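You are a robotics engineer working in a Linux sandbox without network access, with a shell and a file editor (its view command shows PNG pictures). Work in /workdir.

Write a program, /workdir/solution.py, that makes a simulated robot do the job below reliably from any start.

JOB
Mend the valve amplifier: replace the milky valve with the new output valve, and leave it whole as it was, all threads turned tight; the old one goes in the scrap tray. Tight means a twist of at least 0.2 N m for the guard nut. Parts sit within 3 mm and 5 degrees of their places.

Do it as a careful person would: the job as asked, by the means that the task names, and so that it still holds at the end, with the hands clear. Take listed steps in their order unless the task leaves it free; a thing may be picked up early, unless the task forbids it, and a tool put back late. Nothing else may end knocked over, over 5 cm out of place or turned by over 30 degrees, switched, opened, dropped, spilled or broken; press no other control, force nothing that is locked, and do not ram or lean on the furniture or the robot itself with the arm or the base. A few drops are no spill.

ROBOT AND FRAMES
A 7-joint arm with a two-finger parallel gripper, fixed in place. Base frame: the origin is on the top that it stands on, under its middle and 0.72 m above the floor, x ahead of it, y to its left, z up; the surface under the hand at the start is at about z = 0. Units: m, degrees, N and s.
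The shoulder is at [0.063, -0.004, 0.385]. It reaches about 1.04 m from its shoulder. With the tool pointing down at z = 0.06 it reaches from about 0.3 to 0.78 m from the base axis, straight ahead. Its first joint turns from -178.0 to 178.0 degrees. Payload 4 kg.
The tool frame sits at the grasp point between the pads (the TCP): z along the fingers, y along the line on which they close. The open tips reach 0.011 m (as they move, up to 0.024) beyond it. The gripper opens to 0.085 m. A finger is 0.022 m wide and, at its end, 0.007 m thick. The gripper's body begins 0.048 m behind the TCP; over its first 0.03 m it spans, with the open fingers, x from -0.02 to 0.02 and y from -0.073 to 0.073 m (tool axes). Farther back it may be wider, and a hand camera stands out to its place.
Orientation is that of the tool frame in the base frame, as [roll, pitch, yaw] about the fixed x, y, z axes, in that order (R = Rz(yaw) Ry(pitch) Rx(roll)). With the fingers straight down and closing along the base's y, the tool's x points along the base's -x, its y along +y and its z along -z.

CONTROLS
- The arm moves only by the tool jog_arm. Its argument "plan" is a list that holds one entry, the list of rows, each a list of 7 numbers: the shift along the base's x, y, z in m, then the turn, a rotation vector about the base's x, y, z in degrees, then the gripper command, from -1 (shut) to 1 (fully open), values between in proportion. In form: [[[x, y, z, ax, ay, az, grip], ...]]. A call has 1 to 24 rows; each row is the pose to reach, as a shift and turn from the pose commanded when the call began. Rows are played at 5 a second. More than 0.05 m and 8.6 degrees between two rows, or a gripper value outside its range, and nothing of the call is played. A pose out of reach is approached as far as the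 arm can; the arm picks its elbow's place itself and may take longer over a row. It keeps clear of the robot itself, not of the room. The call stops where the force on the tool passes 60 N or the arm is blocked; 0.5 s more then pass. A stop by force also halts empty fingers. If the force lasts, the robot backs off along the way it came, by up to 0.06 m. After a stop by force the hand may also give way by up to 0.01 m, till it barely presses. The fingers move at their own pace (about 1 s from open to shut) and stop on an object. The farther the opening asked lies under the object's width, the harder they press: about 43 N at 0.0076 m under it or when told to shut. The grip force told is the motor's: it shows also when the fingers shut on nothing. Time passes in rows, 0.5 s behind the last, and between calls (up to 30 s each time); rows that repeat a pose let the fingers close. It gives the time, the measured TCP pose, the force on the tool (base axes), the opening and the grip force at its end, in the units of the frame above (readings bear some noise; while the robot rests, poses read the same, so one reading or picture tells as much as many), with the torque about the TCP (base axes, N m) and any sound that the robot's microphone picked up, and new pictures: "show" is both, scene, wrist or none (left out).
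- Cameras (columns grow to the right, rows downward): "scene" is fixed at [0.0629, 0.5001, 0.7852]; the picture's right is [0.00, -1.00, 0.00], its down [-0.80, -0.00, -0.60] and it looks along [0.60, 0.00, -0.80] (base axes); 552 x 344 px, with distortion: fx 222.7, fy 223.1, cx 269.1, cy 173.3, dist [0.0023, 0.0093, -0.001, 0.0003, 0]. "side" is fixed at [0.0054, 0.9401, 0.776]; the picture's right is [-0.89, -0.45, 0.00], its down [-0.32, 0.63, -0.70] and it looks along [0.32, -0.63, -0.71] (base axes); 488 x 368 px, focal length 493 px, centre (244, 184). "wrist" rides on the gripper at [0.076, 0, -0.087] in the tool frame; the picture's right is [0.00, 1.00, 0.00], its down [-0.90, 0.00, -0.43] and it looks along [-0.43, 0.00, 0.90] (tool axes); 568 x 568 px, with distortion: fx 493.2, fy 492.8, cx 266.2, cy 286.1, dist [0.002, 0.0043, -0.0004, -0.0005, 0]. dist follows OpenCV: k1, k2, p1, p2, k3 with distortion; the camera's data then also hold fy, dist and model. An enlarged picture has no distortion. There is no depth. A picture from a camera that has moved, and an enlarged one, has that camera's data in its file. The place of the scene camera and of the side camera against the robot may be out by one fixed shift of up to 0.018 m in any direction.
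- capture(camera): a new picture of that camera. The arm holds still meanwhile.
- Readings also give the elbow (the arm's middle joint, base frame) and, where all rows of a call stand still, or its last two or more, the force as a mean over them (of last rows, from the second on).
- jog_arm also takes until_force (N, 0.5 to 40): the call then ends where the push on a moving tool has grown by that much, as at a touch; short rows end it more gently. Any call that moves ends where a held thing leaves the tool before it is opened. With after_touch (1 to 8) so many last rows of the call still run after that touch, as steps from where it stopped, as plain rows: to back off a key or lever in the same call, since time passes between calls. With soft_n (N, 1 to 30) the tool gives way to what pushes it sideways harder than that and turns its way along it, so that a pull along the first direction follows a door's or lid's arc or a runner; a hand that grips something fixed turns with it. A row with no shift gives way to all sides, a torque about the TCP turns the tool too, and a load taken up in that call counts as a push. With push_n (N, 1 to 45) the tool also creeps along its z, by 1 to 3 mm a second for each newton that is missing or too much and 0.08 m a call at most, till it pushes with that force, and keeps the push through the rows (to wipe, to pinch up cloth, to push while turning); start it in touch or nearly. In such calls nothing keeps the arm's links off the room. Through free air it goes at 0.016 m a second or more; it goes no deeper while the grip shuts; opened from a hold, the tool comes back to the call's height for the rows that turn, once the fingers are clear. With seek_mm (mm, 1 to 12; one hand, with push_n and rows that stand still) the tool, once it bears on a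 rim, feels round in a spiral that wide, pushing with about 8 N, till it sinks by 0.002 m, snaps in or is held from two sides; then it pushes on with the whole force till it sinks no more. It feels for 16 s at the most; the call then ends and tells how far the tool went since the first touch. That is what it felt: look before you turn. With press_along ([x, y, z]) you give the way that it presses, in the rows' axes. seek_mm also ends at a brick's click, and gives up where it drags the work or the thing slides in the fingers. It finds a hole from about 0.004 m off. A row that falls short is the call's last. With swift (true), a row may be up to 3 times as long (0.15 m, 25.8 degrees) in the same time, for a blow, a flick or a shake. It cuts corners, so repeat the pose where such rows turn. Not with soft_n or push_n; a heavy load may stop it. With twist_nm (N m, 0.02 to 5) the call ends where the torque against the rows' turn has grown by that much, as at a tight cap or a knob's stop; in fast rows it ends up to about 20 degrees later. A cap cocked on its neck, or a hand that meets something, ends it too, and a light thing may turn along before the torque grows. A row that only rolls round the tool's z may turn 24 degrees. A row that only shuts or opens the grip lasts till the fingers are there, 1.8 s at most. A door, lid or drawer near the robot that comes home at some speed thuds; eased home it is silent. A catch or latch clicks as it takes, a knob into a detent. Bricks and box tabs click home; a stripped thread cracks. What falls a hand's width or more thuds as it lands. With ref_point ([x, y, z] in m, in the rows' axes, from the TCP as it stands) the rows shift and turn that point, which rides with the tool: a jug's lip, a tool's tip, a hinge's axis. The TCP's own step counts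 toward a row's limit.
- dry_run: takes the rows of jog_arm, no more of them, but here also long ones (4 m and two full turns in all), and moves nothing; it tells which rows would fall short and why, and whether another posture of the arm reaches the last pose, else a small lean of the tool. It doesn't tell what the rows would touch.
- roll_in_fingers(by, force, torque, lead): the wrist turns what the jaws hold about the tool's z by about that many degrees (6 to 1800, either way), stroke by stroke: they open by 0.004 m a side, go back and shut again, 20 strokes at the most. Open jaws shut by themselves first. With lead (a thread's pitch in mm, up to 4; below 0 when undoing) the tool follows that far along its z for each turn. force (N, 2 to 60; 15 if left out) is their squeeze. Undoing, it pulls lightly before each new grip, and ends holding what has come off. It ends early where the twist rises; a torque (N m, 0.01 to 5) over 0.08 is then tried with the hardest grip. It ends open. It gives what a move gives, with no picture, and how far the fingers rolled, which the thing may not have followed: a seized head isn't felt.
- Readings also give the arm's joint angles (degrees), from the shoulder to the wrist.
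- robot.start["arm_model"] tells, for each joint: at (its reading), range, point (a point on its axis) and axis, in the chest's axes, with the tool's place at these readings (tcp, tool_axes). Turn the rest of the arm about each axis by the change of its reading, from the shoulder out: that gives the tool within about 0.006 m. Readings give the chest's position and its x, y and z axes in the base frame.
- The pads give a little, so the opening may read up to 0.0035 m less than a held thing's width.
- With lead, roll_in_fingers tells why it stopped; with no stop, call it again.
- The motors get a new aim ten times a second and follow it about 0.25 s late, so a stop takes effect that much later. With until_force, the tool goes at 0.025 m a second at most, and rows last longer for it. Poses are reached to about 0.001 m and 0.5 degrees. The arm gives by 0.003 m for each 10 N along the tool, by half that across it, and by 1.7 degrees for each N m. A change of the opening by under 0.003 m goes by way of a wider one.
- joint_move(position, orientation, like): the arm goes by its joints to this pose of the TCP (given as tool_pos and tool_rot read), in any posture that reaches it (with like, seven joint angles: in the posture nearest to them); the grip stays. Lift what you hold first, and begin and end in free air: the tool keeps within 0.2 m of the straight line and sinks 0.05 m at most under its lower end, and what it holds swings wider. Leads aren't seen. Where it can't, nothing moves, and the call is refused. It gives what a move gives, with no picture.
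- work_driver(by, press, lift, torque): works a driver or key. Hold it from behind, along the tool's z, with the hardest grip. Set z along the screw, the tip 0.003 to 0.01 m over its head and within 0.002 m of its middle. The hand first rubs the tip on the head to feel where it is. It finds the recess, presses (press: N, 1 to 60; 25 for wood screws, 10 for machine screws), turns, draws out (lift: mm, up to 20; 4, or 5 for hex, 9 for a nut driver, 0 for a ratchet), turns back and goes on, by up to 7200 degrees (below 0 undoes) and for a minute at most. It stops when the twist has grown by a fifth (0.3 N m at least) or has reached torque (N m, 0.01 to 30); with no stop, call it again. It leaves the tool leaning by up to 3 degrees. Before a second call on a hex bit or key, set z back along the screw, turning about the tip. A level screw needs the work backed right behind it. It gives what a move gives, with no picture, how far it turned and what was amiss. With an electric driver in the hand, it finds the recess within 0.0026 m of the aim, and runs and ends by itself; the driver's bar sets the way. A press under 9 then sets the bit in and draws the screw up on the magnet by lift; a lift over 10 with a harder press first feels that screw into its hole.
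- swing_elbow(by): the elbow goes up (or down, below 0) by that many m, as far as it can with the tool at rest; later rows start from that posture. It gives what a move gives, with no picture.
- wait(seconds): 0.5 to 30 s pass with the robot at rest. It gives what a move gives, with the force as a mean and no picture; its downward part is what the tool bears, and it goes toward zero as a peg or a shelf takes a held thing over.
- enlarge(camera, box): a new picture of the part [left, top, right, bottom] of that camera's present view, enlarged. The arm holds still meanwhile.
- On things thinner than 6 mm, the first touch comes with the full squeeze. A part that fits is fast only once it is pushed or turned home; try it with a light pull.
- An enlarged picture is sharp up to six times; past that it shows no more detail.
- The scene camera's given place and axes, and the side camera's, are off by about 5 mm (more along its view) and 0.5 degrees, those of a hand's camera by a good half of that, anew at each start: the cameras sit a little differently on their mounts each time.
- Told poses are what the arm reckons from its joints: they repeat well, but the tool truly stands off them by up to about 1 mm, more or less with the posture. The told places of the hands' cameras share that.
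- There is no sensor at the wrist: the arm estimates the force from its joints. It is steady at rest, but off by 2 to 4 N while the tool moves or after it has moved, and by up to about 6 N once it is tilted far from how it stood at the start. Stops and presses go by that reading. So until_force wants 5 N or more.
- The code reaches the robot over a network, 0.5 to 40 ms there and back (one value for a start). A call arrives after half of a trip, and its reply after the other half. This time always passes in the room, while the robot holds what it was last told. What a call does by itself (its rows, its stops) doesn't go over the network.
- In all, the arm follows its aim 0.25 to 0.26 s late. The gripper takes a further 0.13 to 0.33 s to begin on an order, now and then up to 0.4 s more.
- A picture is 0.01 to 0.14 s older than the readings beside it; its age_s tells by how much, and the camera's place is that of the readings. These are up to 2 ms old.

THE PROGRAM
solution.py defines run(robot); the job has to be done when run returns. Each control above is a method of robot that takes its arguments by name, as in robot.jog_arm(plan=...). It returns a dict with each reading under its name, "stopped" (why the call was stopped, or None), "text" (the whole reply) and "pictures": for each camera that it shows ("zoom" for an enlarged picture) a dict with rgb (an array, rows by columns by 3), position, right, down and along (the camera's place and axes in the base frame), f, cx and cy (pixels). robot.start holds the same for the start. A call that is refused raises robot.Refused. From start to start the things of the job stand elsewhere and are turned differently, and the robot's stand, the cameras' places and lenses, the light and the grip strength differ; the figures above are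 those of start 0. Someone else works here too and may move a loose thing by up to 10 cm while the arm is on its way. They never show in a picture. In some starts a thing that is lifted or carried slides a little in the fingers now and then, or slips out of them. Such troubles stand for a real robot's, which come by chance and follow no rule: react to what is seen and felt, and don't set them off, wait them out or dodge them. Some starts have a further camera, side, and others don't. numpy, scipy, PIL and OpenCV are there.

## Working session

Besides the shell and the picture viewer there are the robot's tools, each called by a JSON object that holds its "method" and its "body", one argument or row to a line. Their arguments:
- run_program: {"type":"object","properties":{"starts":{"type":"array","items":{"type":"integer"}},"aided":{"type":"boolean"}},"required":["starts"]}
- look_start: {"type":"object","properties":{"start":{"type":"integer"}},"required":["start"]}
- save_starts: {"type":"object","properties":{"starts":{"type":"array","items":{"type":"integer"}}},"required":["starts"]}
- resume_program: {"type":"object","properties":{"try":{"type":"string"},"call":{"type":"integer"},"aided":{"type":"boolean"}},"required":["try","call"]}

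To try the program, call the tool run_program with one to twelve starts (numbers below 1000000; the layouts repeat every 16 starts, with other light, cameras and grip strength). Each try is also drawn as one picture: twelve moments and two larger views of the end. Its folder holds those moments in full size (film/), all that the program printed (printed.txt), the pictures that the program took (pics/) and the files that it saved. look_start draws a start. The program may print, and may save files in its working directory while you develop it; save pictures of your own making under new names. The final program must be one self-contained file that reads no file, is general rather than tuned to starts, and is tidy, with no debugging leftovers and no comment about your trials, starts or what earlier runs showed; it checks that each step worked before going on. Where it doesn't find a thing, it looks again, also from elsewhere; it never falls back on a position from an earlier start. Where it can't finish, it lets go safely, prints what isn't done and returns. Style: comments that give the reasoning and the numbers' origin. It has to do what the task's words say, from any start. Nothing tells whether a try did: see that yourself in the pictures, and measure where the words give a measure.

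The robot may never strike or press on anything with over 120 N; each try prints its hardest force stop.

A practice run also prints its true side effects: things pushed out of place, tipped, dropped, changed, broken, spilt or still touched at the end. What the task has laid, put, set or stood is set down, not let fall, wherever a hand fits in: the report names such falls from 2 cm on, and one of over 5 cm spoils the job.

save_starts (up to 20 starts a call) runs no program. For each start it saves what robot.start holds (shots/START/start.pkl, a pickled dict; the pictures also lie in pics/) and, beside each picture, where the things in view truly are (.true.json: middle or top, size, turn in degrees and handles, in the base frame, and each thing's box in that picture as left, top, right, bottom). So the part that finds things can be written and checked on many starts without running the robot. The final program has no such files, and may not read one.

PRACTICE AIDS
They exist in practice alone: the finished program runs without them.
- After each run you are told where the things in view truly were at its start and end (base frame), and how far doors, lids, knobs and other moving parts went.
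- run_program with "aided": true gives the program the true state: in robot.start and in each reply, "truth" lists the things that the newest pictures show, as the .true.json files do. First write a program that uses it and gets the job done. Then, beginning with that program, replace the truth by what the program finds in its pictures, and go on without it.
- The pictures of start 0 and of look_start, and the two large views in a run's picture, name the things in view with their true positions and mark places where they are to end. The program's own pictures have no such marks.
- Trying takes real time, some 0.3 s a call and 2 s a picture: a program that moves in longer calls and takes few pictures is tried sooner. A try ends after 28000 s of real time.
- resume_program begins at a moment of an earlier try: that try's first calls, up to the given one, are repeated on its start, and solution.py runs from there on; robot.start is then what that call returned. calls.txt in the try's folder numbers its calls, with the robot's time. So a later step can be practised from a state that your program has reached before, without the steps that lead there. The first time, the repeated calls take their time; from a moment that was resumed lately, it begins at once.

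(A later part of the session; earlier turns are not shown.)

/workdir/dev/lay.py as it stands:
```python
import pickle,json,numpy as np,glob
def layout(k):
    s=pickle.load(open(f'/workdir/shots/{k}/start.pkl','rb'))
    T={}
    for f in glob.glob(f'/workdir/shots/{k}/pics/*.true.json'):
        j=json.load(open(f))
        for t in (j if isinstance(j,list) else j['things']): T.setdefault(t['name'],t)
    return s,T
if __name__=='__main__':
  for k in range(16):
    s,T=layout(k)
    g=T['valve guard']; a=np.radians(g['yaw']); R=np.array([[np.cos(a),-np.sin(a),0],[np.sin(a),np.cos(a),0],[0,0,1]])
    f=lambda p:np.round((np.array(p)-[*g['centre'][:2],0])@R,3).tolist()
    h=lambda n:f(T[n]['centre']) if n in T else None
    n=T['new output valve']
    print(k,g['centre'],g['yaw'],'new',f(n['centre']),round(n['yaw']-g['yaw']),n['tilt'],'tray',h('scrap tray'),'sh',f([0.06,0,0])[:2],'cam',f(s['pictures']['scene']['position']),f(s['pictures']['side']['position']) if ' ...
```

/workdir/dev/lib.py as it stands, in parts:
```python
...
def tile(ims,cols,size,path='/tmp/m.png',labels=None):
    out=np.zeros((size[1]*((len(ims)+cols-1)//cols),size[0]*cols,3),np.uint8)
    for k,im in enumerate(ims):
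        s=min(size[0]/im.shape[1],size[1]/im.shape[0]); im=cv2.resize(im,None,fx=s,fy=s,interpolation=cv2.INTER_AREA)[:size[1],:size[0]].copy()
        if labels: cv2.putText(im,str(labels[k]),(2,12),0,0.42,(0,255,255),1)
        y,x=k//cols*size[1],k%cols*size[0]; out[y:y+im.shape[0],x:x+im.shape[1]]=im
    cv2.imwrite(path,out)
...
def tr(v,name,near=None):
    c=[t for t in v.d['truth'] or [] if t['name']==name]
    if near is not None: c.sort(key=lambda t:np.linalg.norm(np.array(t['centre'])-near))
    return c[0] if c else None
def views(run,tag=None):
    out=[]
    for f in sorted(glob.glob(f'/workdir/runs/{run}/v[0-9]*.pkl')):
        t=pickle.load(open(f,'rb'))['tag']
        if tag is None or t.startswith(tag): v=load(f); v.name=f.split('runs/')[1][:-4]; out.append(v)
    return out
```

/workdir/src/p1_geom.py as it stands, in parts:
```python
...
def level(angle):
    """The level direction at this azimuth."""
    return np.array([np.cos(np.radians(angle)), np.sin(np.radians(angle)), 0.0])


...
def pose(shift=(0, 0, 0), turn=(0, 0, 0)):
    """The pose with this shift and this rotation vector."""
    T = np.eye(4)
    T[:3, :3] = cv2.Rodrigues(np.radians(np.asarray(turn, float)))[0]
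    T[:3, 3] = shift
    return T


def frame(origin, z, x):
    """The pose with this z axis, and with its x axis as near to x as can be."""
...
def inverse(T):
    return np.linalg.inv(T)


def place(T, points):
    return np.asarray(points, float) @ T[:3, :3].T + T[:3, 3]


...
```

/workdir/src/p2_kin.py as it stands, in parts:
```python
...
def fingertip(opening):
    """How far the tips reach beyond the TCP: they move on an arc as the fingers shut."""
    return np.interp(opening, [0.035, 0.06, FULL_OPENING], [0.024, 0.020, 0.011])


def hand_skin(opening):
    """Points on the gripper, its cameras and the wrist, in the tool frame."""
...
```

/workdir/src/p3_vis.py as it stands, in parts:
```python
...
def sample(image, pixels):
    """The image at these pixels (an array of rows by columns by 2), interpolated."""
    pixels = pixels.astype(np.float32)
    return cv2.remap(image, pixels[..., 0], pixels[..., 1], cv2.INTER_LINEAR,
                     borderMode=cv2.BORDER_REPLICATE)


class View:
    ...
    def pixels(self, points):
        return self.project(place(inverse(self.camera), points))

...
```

View /workdir/start0/pics/000_side.png

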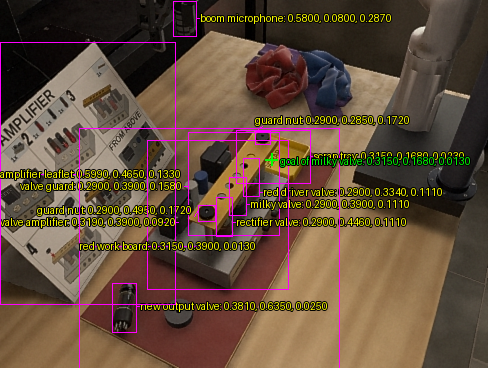

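View /workdir/start0/pics/000_wrist.png

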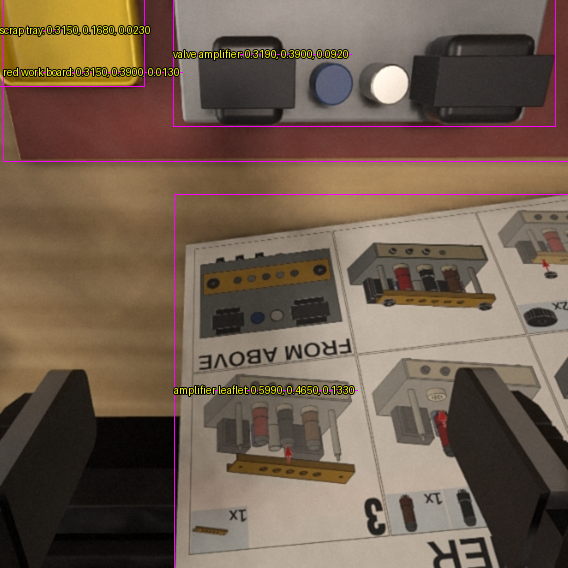

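```bash
cd /workdir && cat dev/wrap.py dev/main.py dev/mock.py; ls runs | tr '\n' ' '
```

```text
# ---- dev wrapper
import pickle as _pk, base64 as _b64, time as _time
np.set_printoptions(precision=2,suppress=True,linewidth=220)
class Spy:
    def __init__(s,r):
        s.r=r; s.start=r.start; s.Refused=r.Refused; s.n=0; s.t=r.start.get('time',0); s.log=open('log.txt','w'); s.last=r.start; s.truth=r.start.get('truth'); s.tag=''; s.k=0
    def __getattr__(s,name):
        f=getattr(s.r,name)
        def call(**kw):
            s.n+=1
            try: rep=f(**kw)
            except s.Refused as e:
                print(s.n,name,'REFUSED',e,file=s.log,flush=True); raise
            if rep.get('truth') is not None: s.truth=rep['truth']
            if 'tool_pos' in rep:
                s.last=rep; s.t=rep.get('time',s.t)
                a={k:v for k,v in kw.items() if k not in('plan','position','orientation','like')}
                if 'plan' in kw: a['n']=len(kw['plan'][0]); e=kw['plan'][0][-1]; a['end']=[round(x*1000,1) for x in e[:3]]+[round(x,1) for x in e[3:6]]+[round((e[6]+1)*42.6)]
                if 'like' in kw: a['like']=[round(x) for x in kw['like']]
                extra=[l for l in rep['text'].split('\n') if not l.startswith(('time','tool_','ft_','moment','gripper','finger_','joint ang','elbow','chest','joints allow','mean force'))]
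                print(s.n,name[:5],'t%.0f'%s.t,str(a).replace("'",'').replace(', ',','),'|',*[str(x).replace(', ',',') for x in ([round(v*1000,1) for v in rep['tool_pos']],rep['tool_rot'],'F',rep.get('mean force',rep['ft_force']),'Mz',rep['moment'][2],'w',rep['gripper_width'],rep['finger_force'],[round(x) for x in rep['joint angles']])],' '.join(extra),file=s.log,flush=True)
            if name in('capture','enlarge'):
                for p in rep['pictures'].values():
                    d=dict(p); d['rgb']=cv2.imencode('.png',p['rgb'],[cv2.IMWRITE_PNG_COMPRESSION,1])[1].tobytes()
                    d.update(tool_pos=s.last['tool_pos'],tool_rot=s.last['tool_rot'],width=s.last['gripper_width'],truth=rep.get('truth'),tag=s.tag,mount=s.mount(),lens=s.hand.lens[:3,3])
                    _pk.dump(d,open('v%03d.pkl'%s.n,'wb'))
                print(s.n,name,s.tag,file=s.log,flush=True)
            return rep
        return call
    def say(s,*a):
        print(f'[{s.n} t{s.t:.0f}]',*a); print('#',*a,file=s.log,flush=True)
    def T(s,name,near=None):
        c=[t for t in s.truth or [] if t['name']==name]
        if near is not None: c.sort(key=lambda t:np.linalg.norm(np.array(t['centre'])-near))
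        return c[0] if c else None
def mm(a,b):
    d,r=gap(a,b); return np.r_[d*1000,r]
STATE=None; FIRST=0; LAST=99; SKIP=()
def _trace(cls,names,r):
    import functools
    for n in names:
        f=getattr(cls,n)
        def g(*a,_f=f,_n=n,**k):
            old=r.tag; r.tag=_n
            if not _n in('spot','sight','measure','feel','domes'): r.note('>',_n,*[getattr(x,'name','') for x in a[1:2]])
            try: out=_f(*a,**k)
            finally: r.tag=old
            if _n=='spot': r.note('spot',a[0].name,'%.2f'%out[0],len(a[2]),_err(r,a[0],out[1]))
            if _n=='sight': r.note('sight',a[0].name,None if out is None else (mm(a[0].pose,out),_err(r,a[0],out)))
            if _n=='measure': r.note('measure',a[0].name,mm(np.eye(4),inverse(a[1].held)@out),_err(r,a[0],a[1].tool@out))
            if _n=='feel': r.note('feel short %.1f'%(out*1000))
            if _n=='domes': r.note('domes',out)
            return out
        setattr(cls,n,g)
def _err(r,part,T):
    c=place(T,part.middle); t=r.T({'nut':'guard nut','gua':'valve guard','new':'new output valve','mil':'milky valve'}[part.name.split()[-1][:3] if 'nut' in part.name else part.name[:3]],c)
    return '' if t is None else 'true-est %s tilt %s'%((np.array(t['centre'])-c)*1000,t['tilt'])
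def run(robot):
    import traceback
    r=Spy(robot); r.note=lambda *a:print('#',*a,file=r.log,flush=True)
    if STATE: job=_pk.loads(_b64.b64decode(STATE)); job=_load(job); job.hand.robot=r; r.n=job.ncall
    else: job=Job(r)
    r.hand=job.hand; r.mount=lambda:job.hand.mount
    for cls in (Nut,Guard,Valve): _trace(cls,['spot','sight','measure'],r)
    _trace(Hand,['feel','seek'],r); _trace(Job,['find','take_hold','park','set_down','nudge','start_nut','find_tray','domes','locate_amplifier'],r)
    t0=_time.process_time()
    for k,(name,step) in enumerate(job.steps()):
        if k<FIRST or k>LAST or k in SKIP: continue
        job.hand.robot=None; job.ncall=r.n; _pk.dump(_dump(job),open('state%d.pk'%k,'wb')); job.hand.robot=r
        r.note('=====',k,name,'call',r.n)
        try: job.persist(step)
        except Exception as e:
            r.say('FAILED',name,repr(e)); traceback.print_exc(file=r.log); return
    r.say('done; cpu %.0f'%(_time.process_time()-t0))
def _dump(o,memo=None):
    memo={} if memo is None else memo
    if type(o).__name__ in('Job','Hand','Chain','Solid','View','Nut','Guard','Valve'):
        if id(o) not in memo:
            memo[id(o)]=d={'__c':type(o).__name__}
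            for k,v in vars(o).items(): d[k]=v.astype(np.uint8) if k=='rgb' else _dump(v,memo)
        return memo[id(o)]
    if isinstance(o,dict): return {k:_dump(v,memo) for k,v in o.items()}
    if isinstance(o,list): return [_dump(v,memo) for v in o]
    return o
def _load(o,memo=None):
    memo={} if memo is None else memo
    if isinstance(o,dict) and '__c' in o:
        if id(o) not in memo:
            c=globals()[o['__c']]; memo[id(o)]=x=c.__new__(c)
            for k,v in o.items():
                if k!='__c': setattr(x,k,v.astype(np.float32) if k=='rgb' else _load(v,memo))
        return memo[id(o)]
    if isinstance(o,dict): return {k:_load(v,memo) for k,v in o.items()}
    if isinstance(o,list): return [_load(v,memo) for v in o]
    return o
# planning-only test: no physics, no pictures
exec(open('/workdir/dev/lib.py').read())
class Robot:
    class Refused(Exception): pass
    def __init__(s,start):
        s.start=start; s.ch=Chain(start); s.q=np.array(start['joint angles']); s.t=0; s.w=0.085; s.hand=None; s.minroom=(1,''); s.n=0
        s.T=pose(start['tool_pos'],Rotation.from_euler('xyz',start['tool_rot'],degrees=True).as_rotvec(degrees=True)); s.tag=''; s.grab=0; s.qmax=0
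    def rep(s,stop=None,**k):
        s.n+=1
        return dict(tool_pos=s.T[:3,3],tool_rot=Rotation.from_matrix(s.T[:3,:3]).as_euler('xyz',degrees=True),gripper_width=s.w,stopped=stop,text=stop or '',**{'joint angles':s.q},**k)
    def jog_arm(s,plan,**o):
        T0=s.T; rows=plan[0]
        for r in rows:
            T=shifted(turned(T0,r[3:6]),r[:3]); q=s.ch.follow(s.q,T)
            if q is None: print('   OUT OF REACH',s.tag,T[:3,3],s.q); raise Failure('reach')
            s.q=q; s.T=T; s.t+=0.2; s.w=max((r[6]+1)/2*FULL_OPENING,s.grab)
        s.minroom=min(s.minroom,(s.hand.arm_clearance(s.q),s.tag)); s.t+=0.5+(0.8 if len(rows)==1 else 0)
        return s.rep(heard='snap')
    def joint_move(s,position,orientation,like):
        s.t+=1+np.abs(np.array(like)-s.q).max()/40
        s.T=pose(position,Rotation.from_euler('xyz',orientation,degrees=True).as_rotvec(degrees=True)); s.q=np.array(like); return s.rep()
    def roll_in_fingers(s,**k): s.t+=45; return s.rep('the twist at the wrist rose to the torque asked for')
class FakeView:
    clear=None
    def __init__(s,cam): s.cam=cam
    def unblackness(s): return np.ones(3)
    def pixels(s,p): return p
    def lookup(s,im,p): return np.ones(len(p)),np.ones(len(p),bool)
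class MHand(Hand):
    def look(s,*a): return FakeView(s.tool)
    def feel(s,target,force=7,stride=0.003):
        if target[2,3]<s.aim[2,3] and s.part is not None:
            s.move(shifted(s.aim,-min(HOVER,s.aim[2,3]-target[2,3])*Z),stride); return 0.0
        s.move(target,stride); return 0.0
class MJob(Job):
    def __init__(s,robot,amp,truth):
        s.hand=MHand(robot); robot.hand=s.hand; s.true=truth; s.amp=amp; s.pulls=0; s.notes=[]
    def locate_amplifier(s): s.settle_amplifier(s.amp); assert s.hand.look_down_on(place(s.amp,GUARD_TOP*Z),0.32)
    def find(s,part):
        T=s.true.get(part.name,part.pose); c=place(T,part.middle)
        if s.hand.look_down_on(c*[1,1,0]) is None: s.notes.append('noview '+part.name)
        s.settle(part,T); s.true.pop(part.name,None)
    def find_tray(s):
        s.tray=s.true.get('tray',s.amp@pose((*TRAY_AT,0))); s.hand.solids.update(tray_solids(s.tray))
        if s.hand.look_down_on(s.tray[:3,3]) is None: s.notes.append('noview tray')
    def domes(s):
        assert s.hand.look_down_on(place(s.amp,0.155*Z),0.2); return {x:5.0*(x==s.true.get('socket',0)) for x in SOCKETS_X}
    def close_on(s,part,*a):
        s.hand.robot.grab={Nut:0.025,Guard:0.05,Valve:0.0285}[type(part)]; Job.close_on(s,part,*a)
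        if isinstance(part,Valve):
            h=s.hand.held; p=place(inverse(h),[0,0,0.012]); s.notes.append('%s lean %.0f along %.0f str %.0f'%(part.name[:3],np.degrees(np.arccos(-h[2,2])),p[2]*1000,s.hand.chain.strain(s.hand.joints)))
            if p[2]<0.045: s.hand.robot.grab=s.hand.width=0.032
    def nudge(s,part):
        Job.nudge(s,part); d=part.near-part.centre(); s.notes.append('NUDGE%s'%np.round(d@s.amp[:3,:3],2)); part.pose=shifted(part.pose,d)
    def nut_holds(s): return s.hand.robot.tag.startswith('tight')
    def open_hand(s,*a):
        s.hand.robot.grab=0; Job.open_hand(s,*a)
    def set_down(s,*a):
        p=s.hand.part; r=Job.set_down(s,*a); s.notes.append('%s@%s'%(p.name[:3],np.round(place(inverse(s.amp),p.centre())[:2],2))); return r
for c in (Nut,Guard,Valve):
    c.sight=lambda s,h:s.pose; c.measure=lambda s,h:h.held
def setup(k):
    st,T=layout(k); g=T['valve guard']; amp=pose([*g['centre'][:2],0],[0,0,g['yaw']]); n=T['new output valve']
    ax=level(n['yaw']-90+DIRS.get(k,0)); true={'new valve':frame(np.array(n['centre'])-ax*0.0445,ax,-Z)}
    return st,amp,true
DIRS={}
def trial(st,amp,true,only=None):
    r=Robot(st); j=MJob(r,amp,true); t=time.time(); out='ok'
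    for i,(name,step) in enumerate(j.steps()):
        r.tag=name
        try: j.persist(step)
        except Failure as e: out='FAIL %s: %s'%(name,e); break
        if only and i>=only: break
    return j,'%s t%.0f n%d cpu%.0f room %.0f %s'%(out,r.t,r.n,time.time()-t,r.minroom[0]*1000,' '.join(j.notes))
if __name__=='__main__':
    for k in map(int,sys.argv[1:]):
        for d in (0,180):
            DIRS[k]=d; print(k,d,trial(*setup(k))[1],flush=True)
002_start10 003_start0 004_start0 005_start0 006_start0 007_start0 008_start0 009_start0 009_start13 009_start2 009_start6 010_start0 010_start2 010_start6 011_start0 012_start0 013_start0 013_start4 014_start0 015_start0 016_start1 016_start10 016_start11 016_start12 016_start2 016_start3 016_start4 016_start5 016_start6 016_start7 016_start8 016_start9 017_start0 018_start1 018_start15 018_start4 018_start6 019_start1 019_start2 019_start3 019_start4 019_start5 019_start7 019_start8 019_start9 020_start1 020_start2 020_start5 020_start9 
```

```bash
cd /workdir && cat > /tmp/a.py <<'E'
exec(open('/workdir/dev/lib.py').read())
for L in (-48,-45,-42,-40,60,65,68,70,72):
    u=X; c,s,_=level(L)
    out=[]
    for op in (0.026,0.036):
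        T=frame(np.zeros(3),s*u-c*Z,c*u+s*Z)@pose((0.011*np.sign(L),0,-fingertip(op)))
        sk=hand_skin(op); p=place(T,sk); far=sk[:,2]<-0.016
        out.append((p[far,2].min()*1000).round(1))
    print(L,out)
vs=views('017_start0')
for v in vs[:8]: print(v.name,v.tag,v.rgb.shape)
import pickle
ims=[np.clip(v.rgb[...,::-1]*1.6,0,255).astype(np.uint8) for v in vs[:6]]
tile(ims,3,(460,460))
E
python3 /tmp/a.py
```

```text
-48 [np.float64(-1.8), np.float64(-1.9)]
-45 [np.float64(4.9), np.float64(4.8)]
-42 [np.float64(11.6), np.float64(11.5)]
-40 [np.float64(16.1), np.float64(16.0)]
60 [np.float64(16.3), np.float64(12.6)]
65 [np.float64(9.9), np.float64(9.2)]
68 [np.float64(4.8), np.float64(4.7)]
70 [np.float64(1.4), np.float64(1.3)]
72 [np.float64(-2.0), np.float64(-2.1)]
017_start0/v005 locate_amplifier (568, 568, 3)
017_start0/v008 locate_amplifier (568, 568, 3)
017_start0/v011 locate_amplifier (568, 568, 3)
017_start0/v015 locate_amplifier (568, 568, 3)
017_start0/v020 find (568, 568, 3)
017_start0/v023  (568, 568, 3)
017_start0/v161 measure (568, 568, 3)
017_start0/v176 domes (568, 568, 3)
```

View /tmp/m.png

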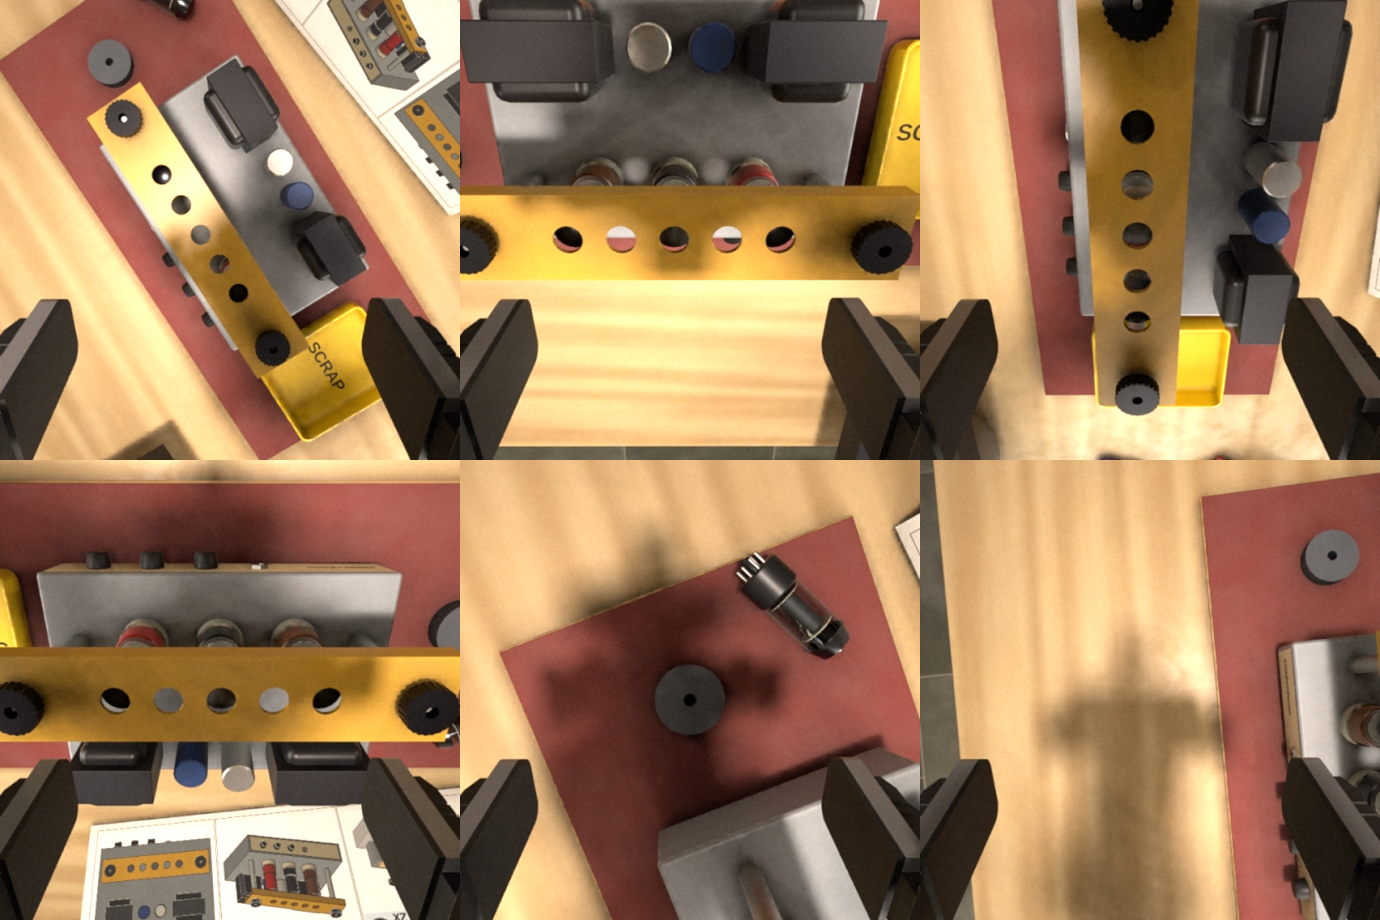

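```bash
cd /workdir && cat > /tmp/a.py <<'E'
exec(open('/workdir/dev/lib.py').read())
ims=[]
for run,names in (('017_start0',('v015','v023')),('018_start6',None)):
    vs=views(run)
    for v in vs[:6]:
        g=tr(v,'valve guard')
        if g is None: continue
        amp=pose([*g['centre'][:2],0],[0,0,g['yaw']])
        eye=place(inverse(amp),v.camera[:3,3])
        if eye[1]>-0.06: continue
        xs=np.arange(-0.14,0.14,0.00025); zs=np.arange(0.075,0,-0.00025)
        P=np.stack([*np.meshgrid(xs,zs)],-1); 
        pts=np.stack([P[...,0],np.full(P.shape[:2],-0.051),P[...,1]],-1)
        im=sample(v.rgb,v.pixels(place(amp,pts.reshape(-1,3))).reshape(*P.shape[:2],2))
        im=np.clip(im[...,::-1]*1.6,0,255).astype(np.uint8).copy()
        for x in np.arange(-0.12,0.13,0.02): cv2.putText(im,'%d'%round(x*1000),(int((x+0.14)*4000)-8,12),0,0.4,(0,255,0),1); cv2.line(im,(int((x+0.14)*4000),15),(int((x+0.14)*4000),25),(0,255,0))
        ims.append(im); print(v.name,eye)
tile(ims,1,(1120,300))
E
python3 /tmp/a.py
```

```text
017_start0/v015 [ 0.   -0.1   0.36]
017_start0/v023 [-0.1  -0.16  0.41]
018_start6/v013 [-0.   -0.1   0.36]
018_start6/v021 [-0.1  -0.16  0.42]
```

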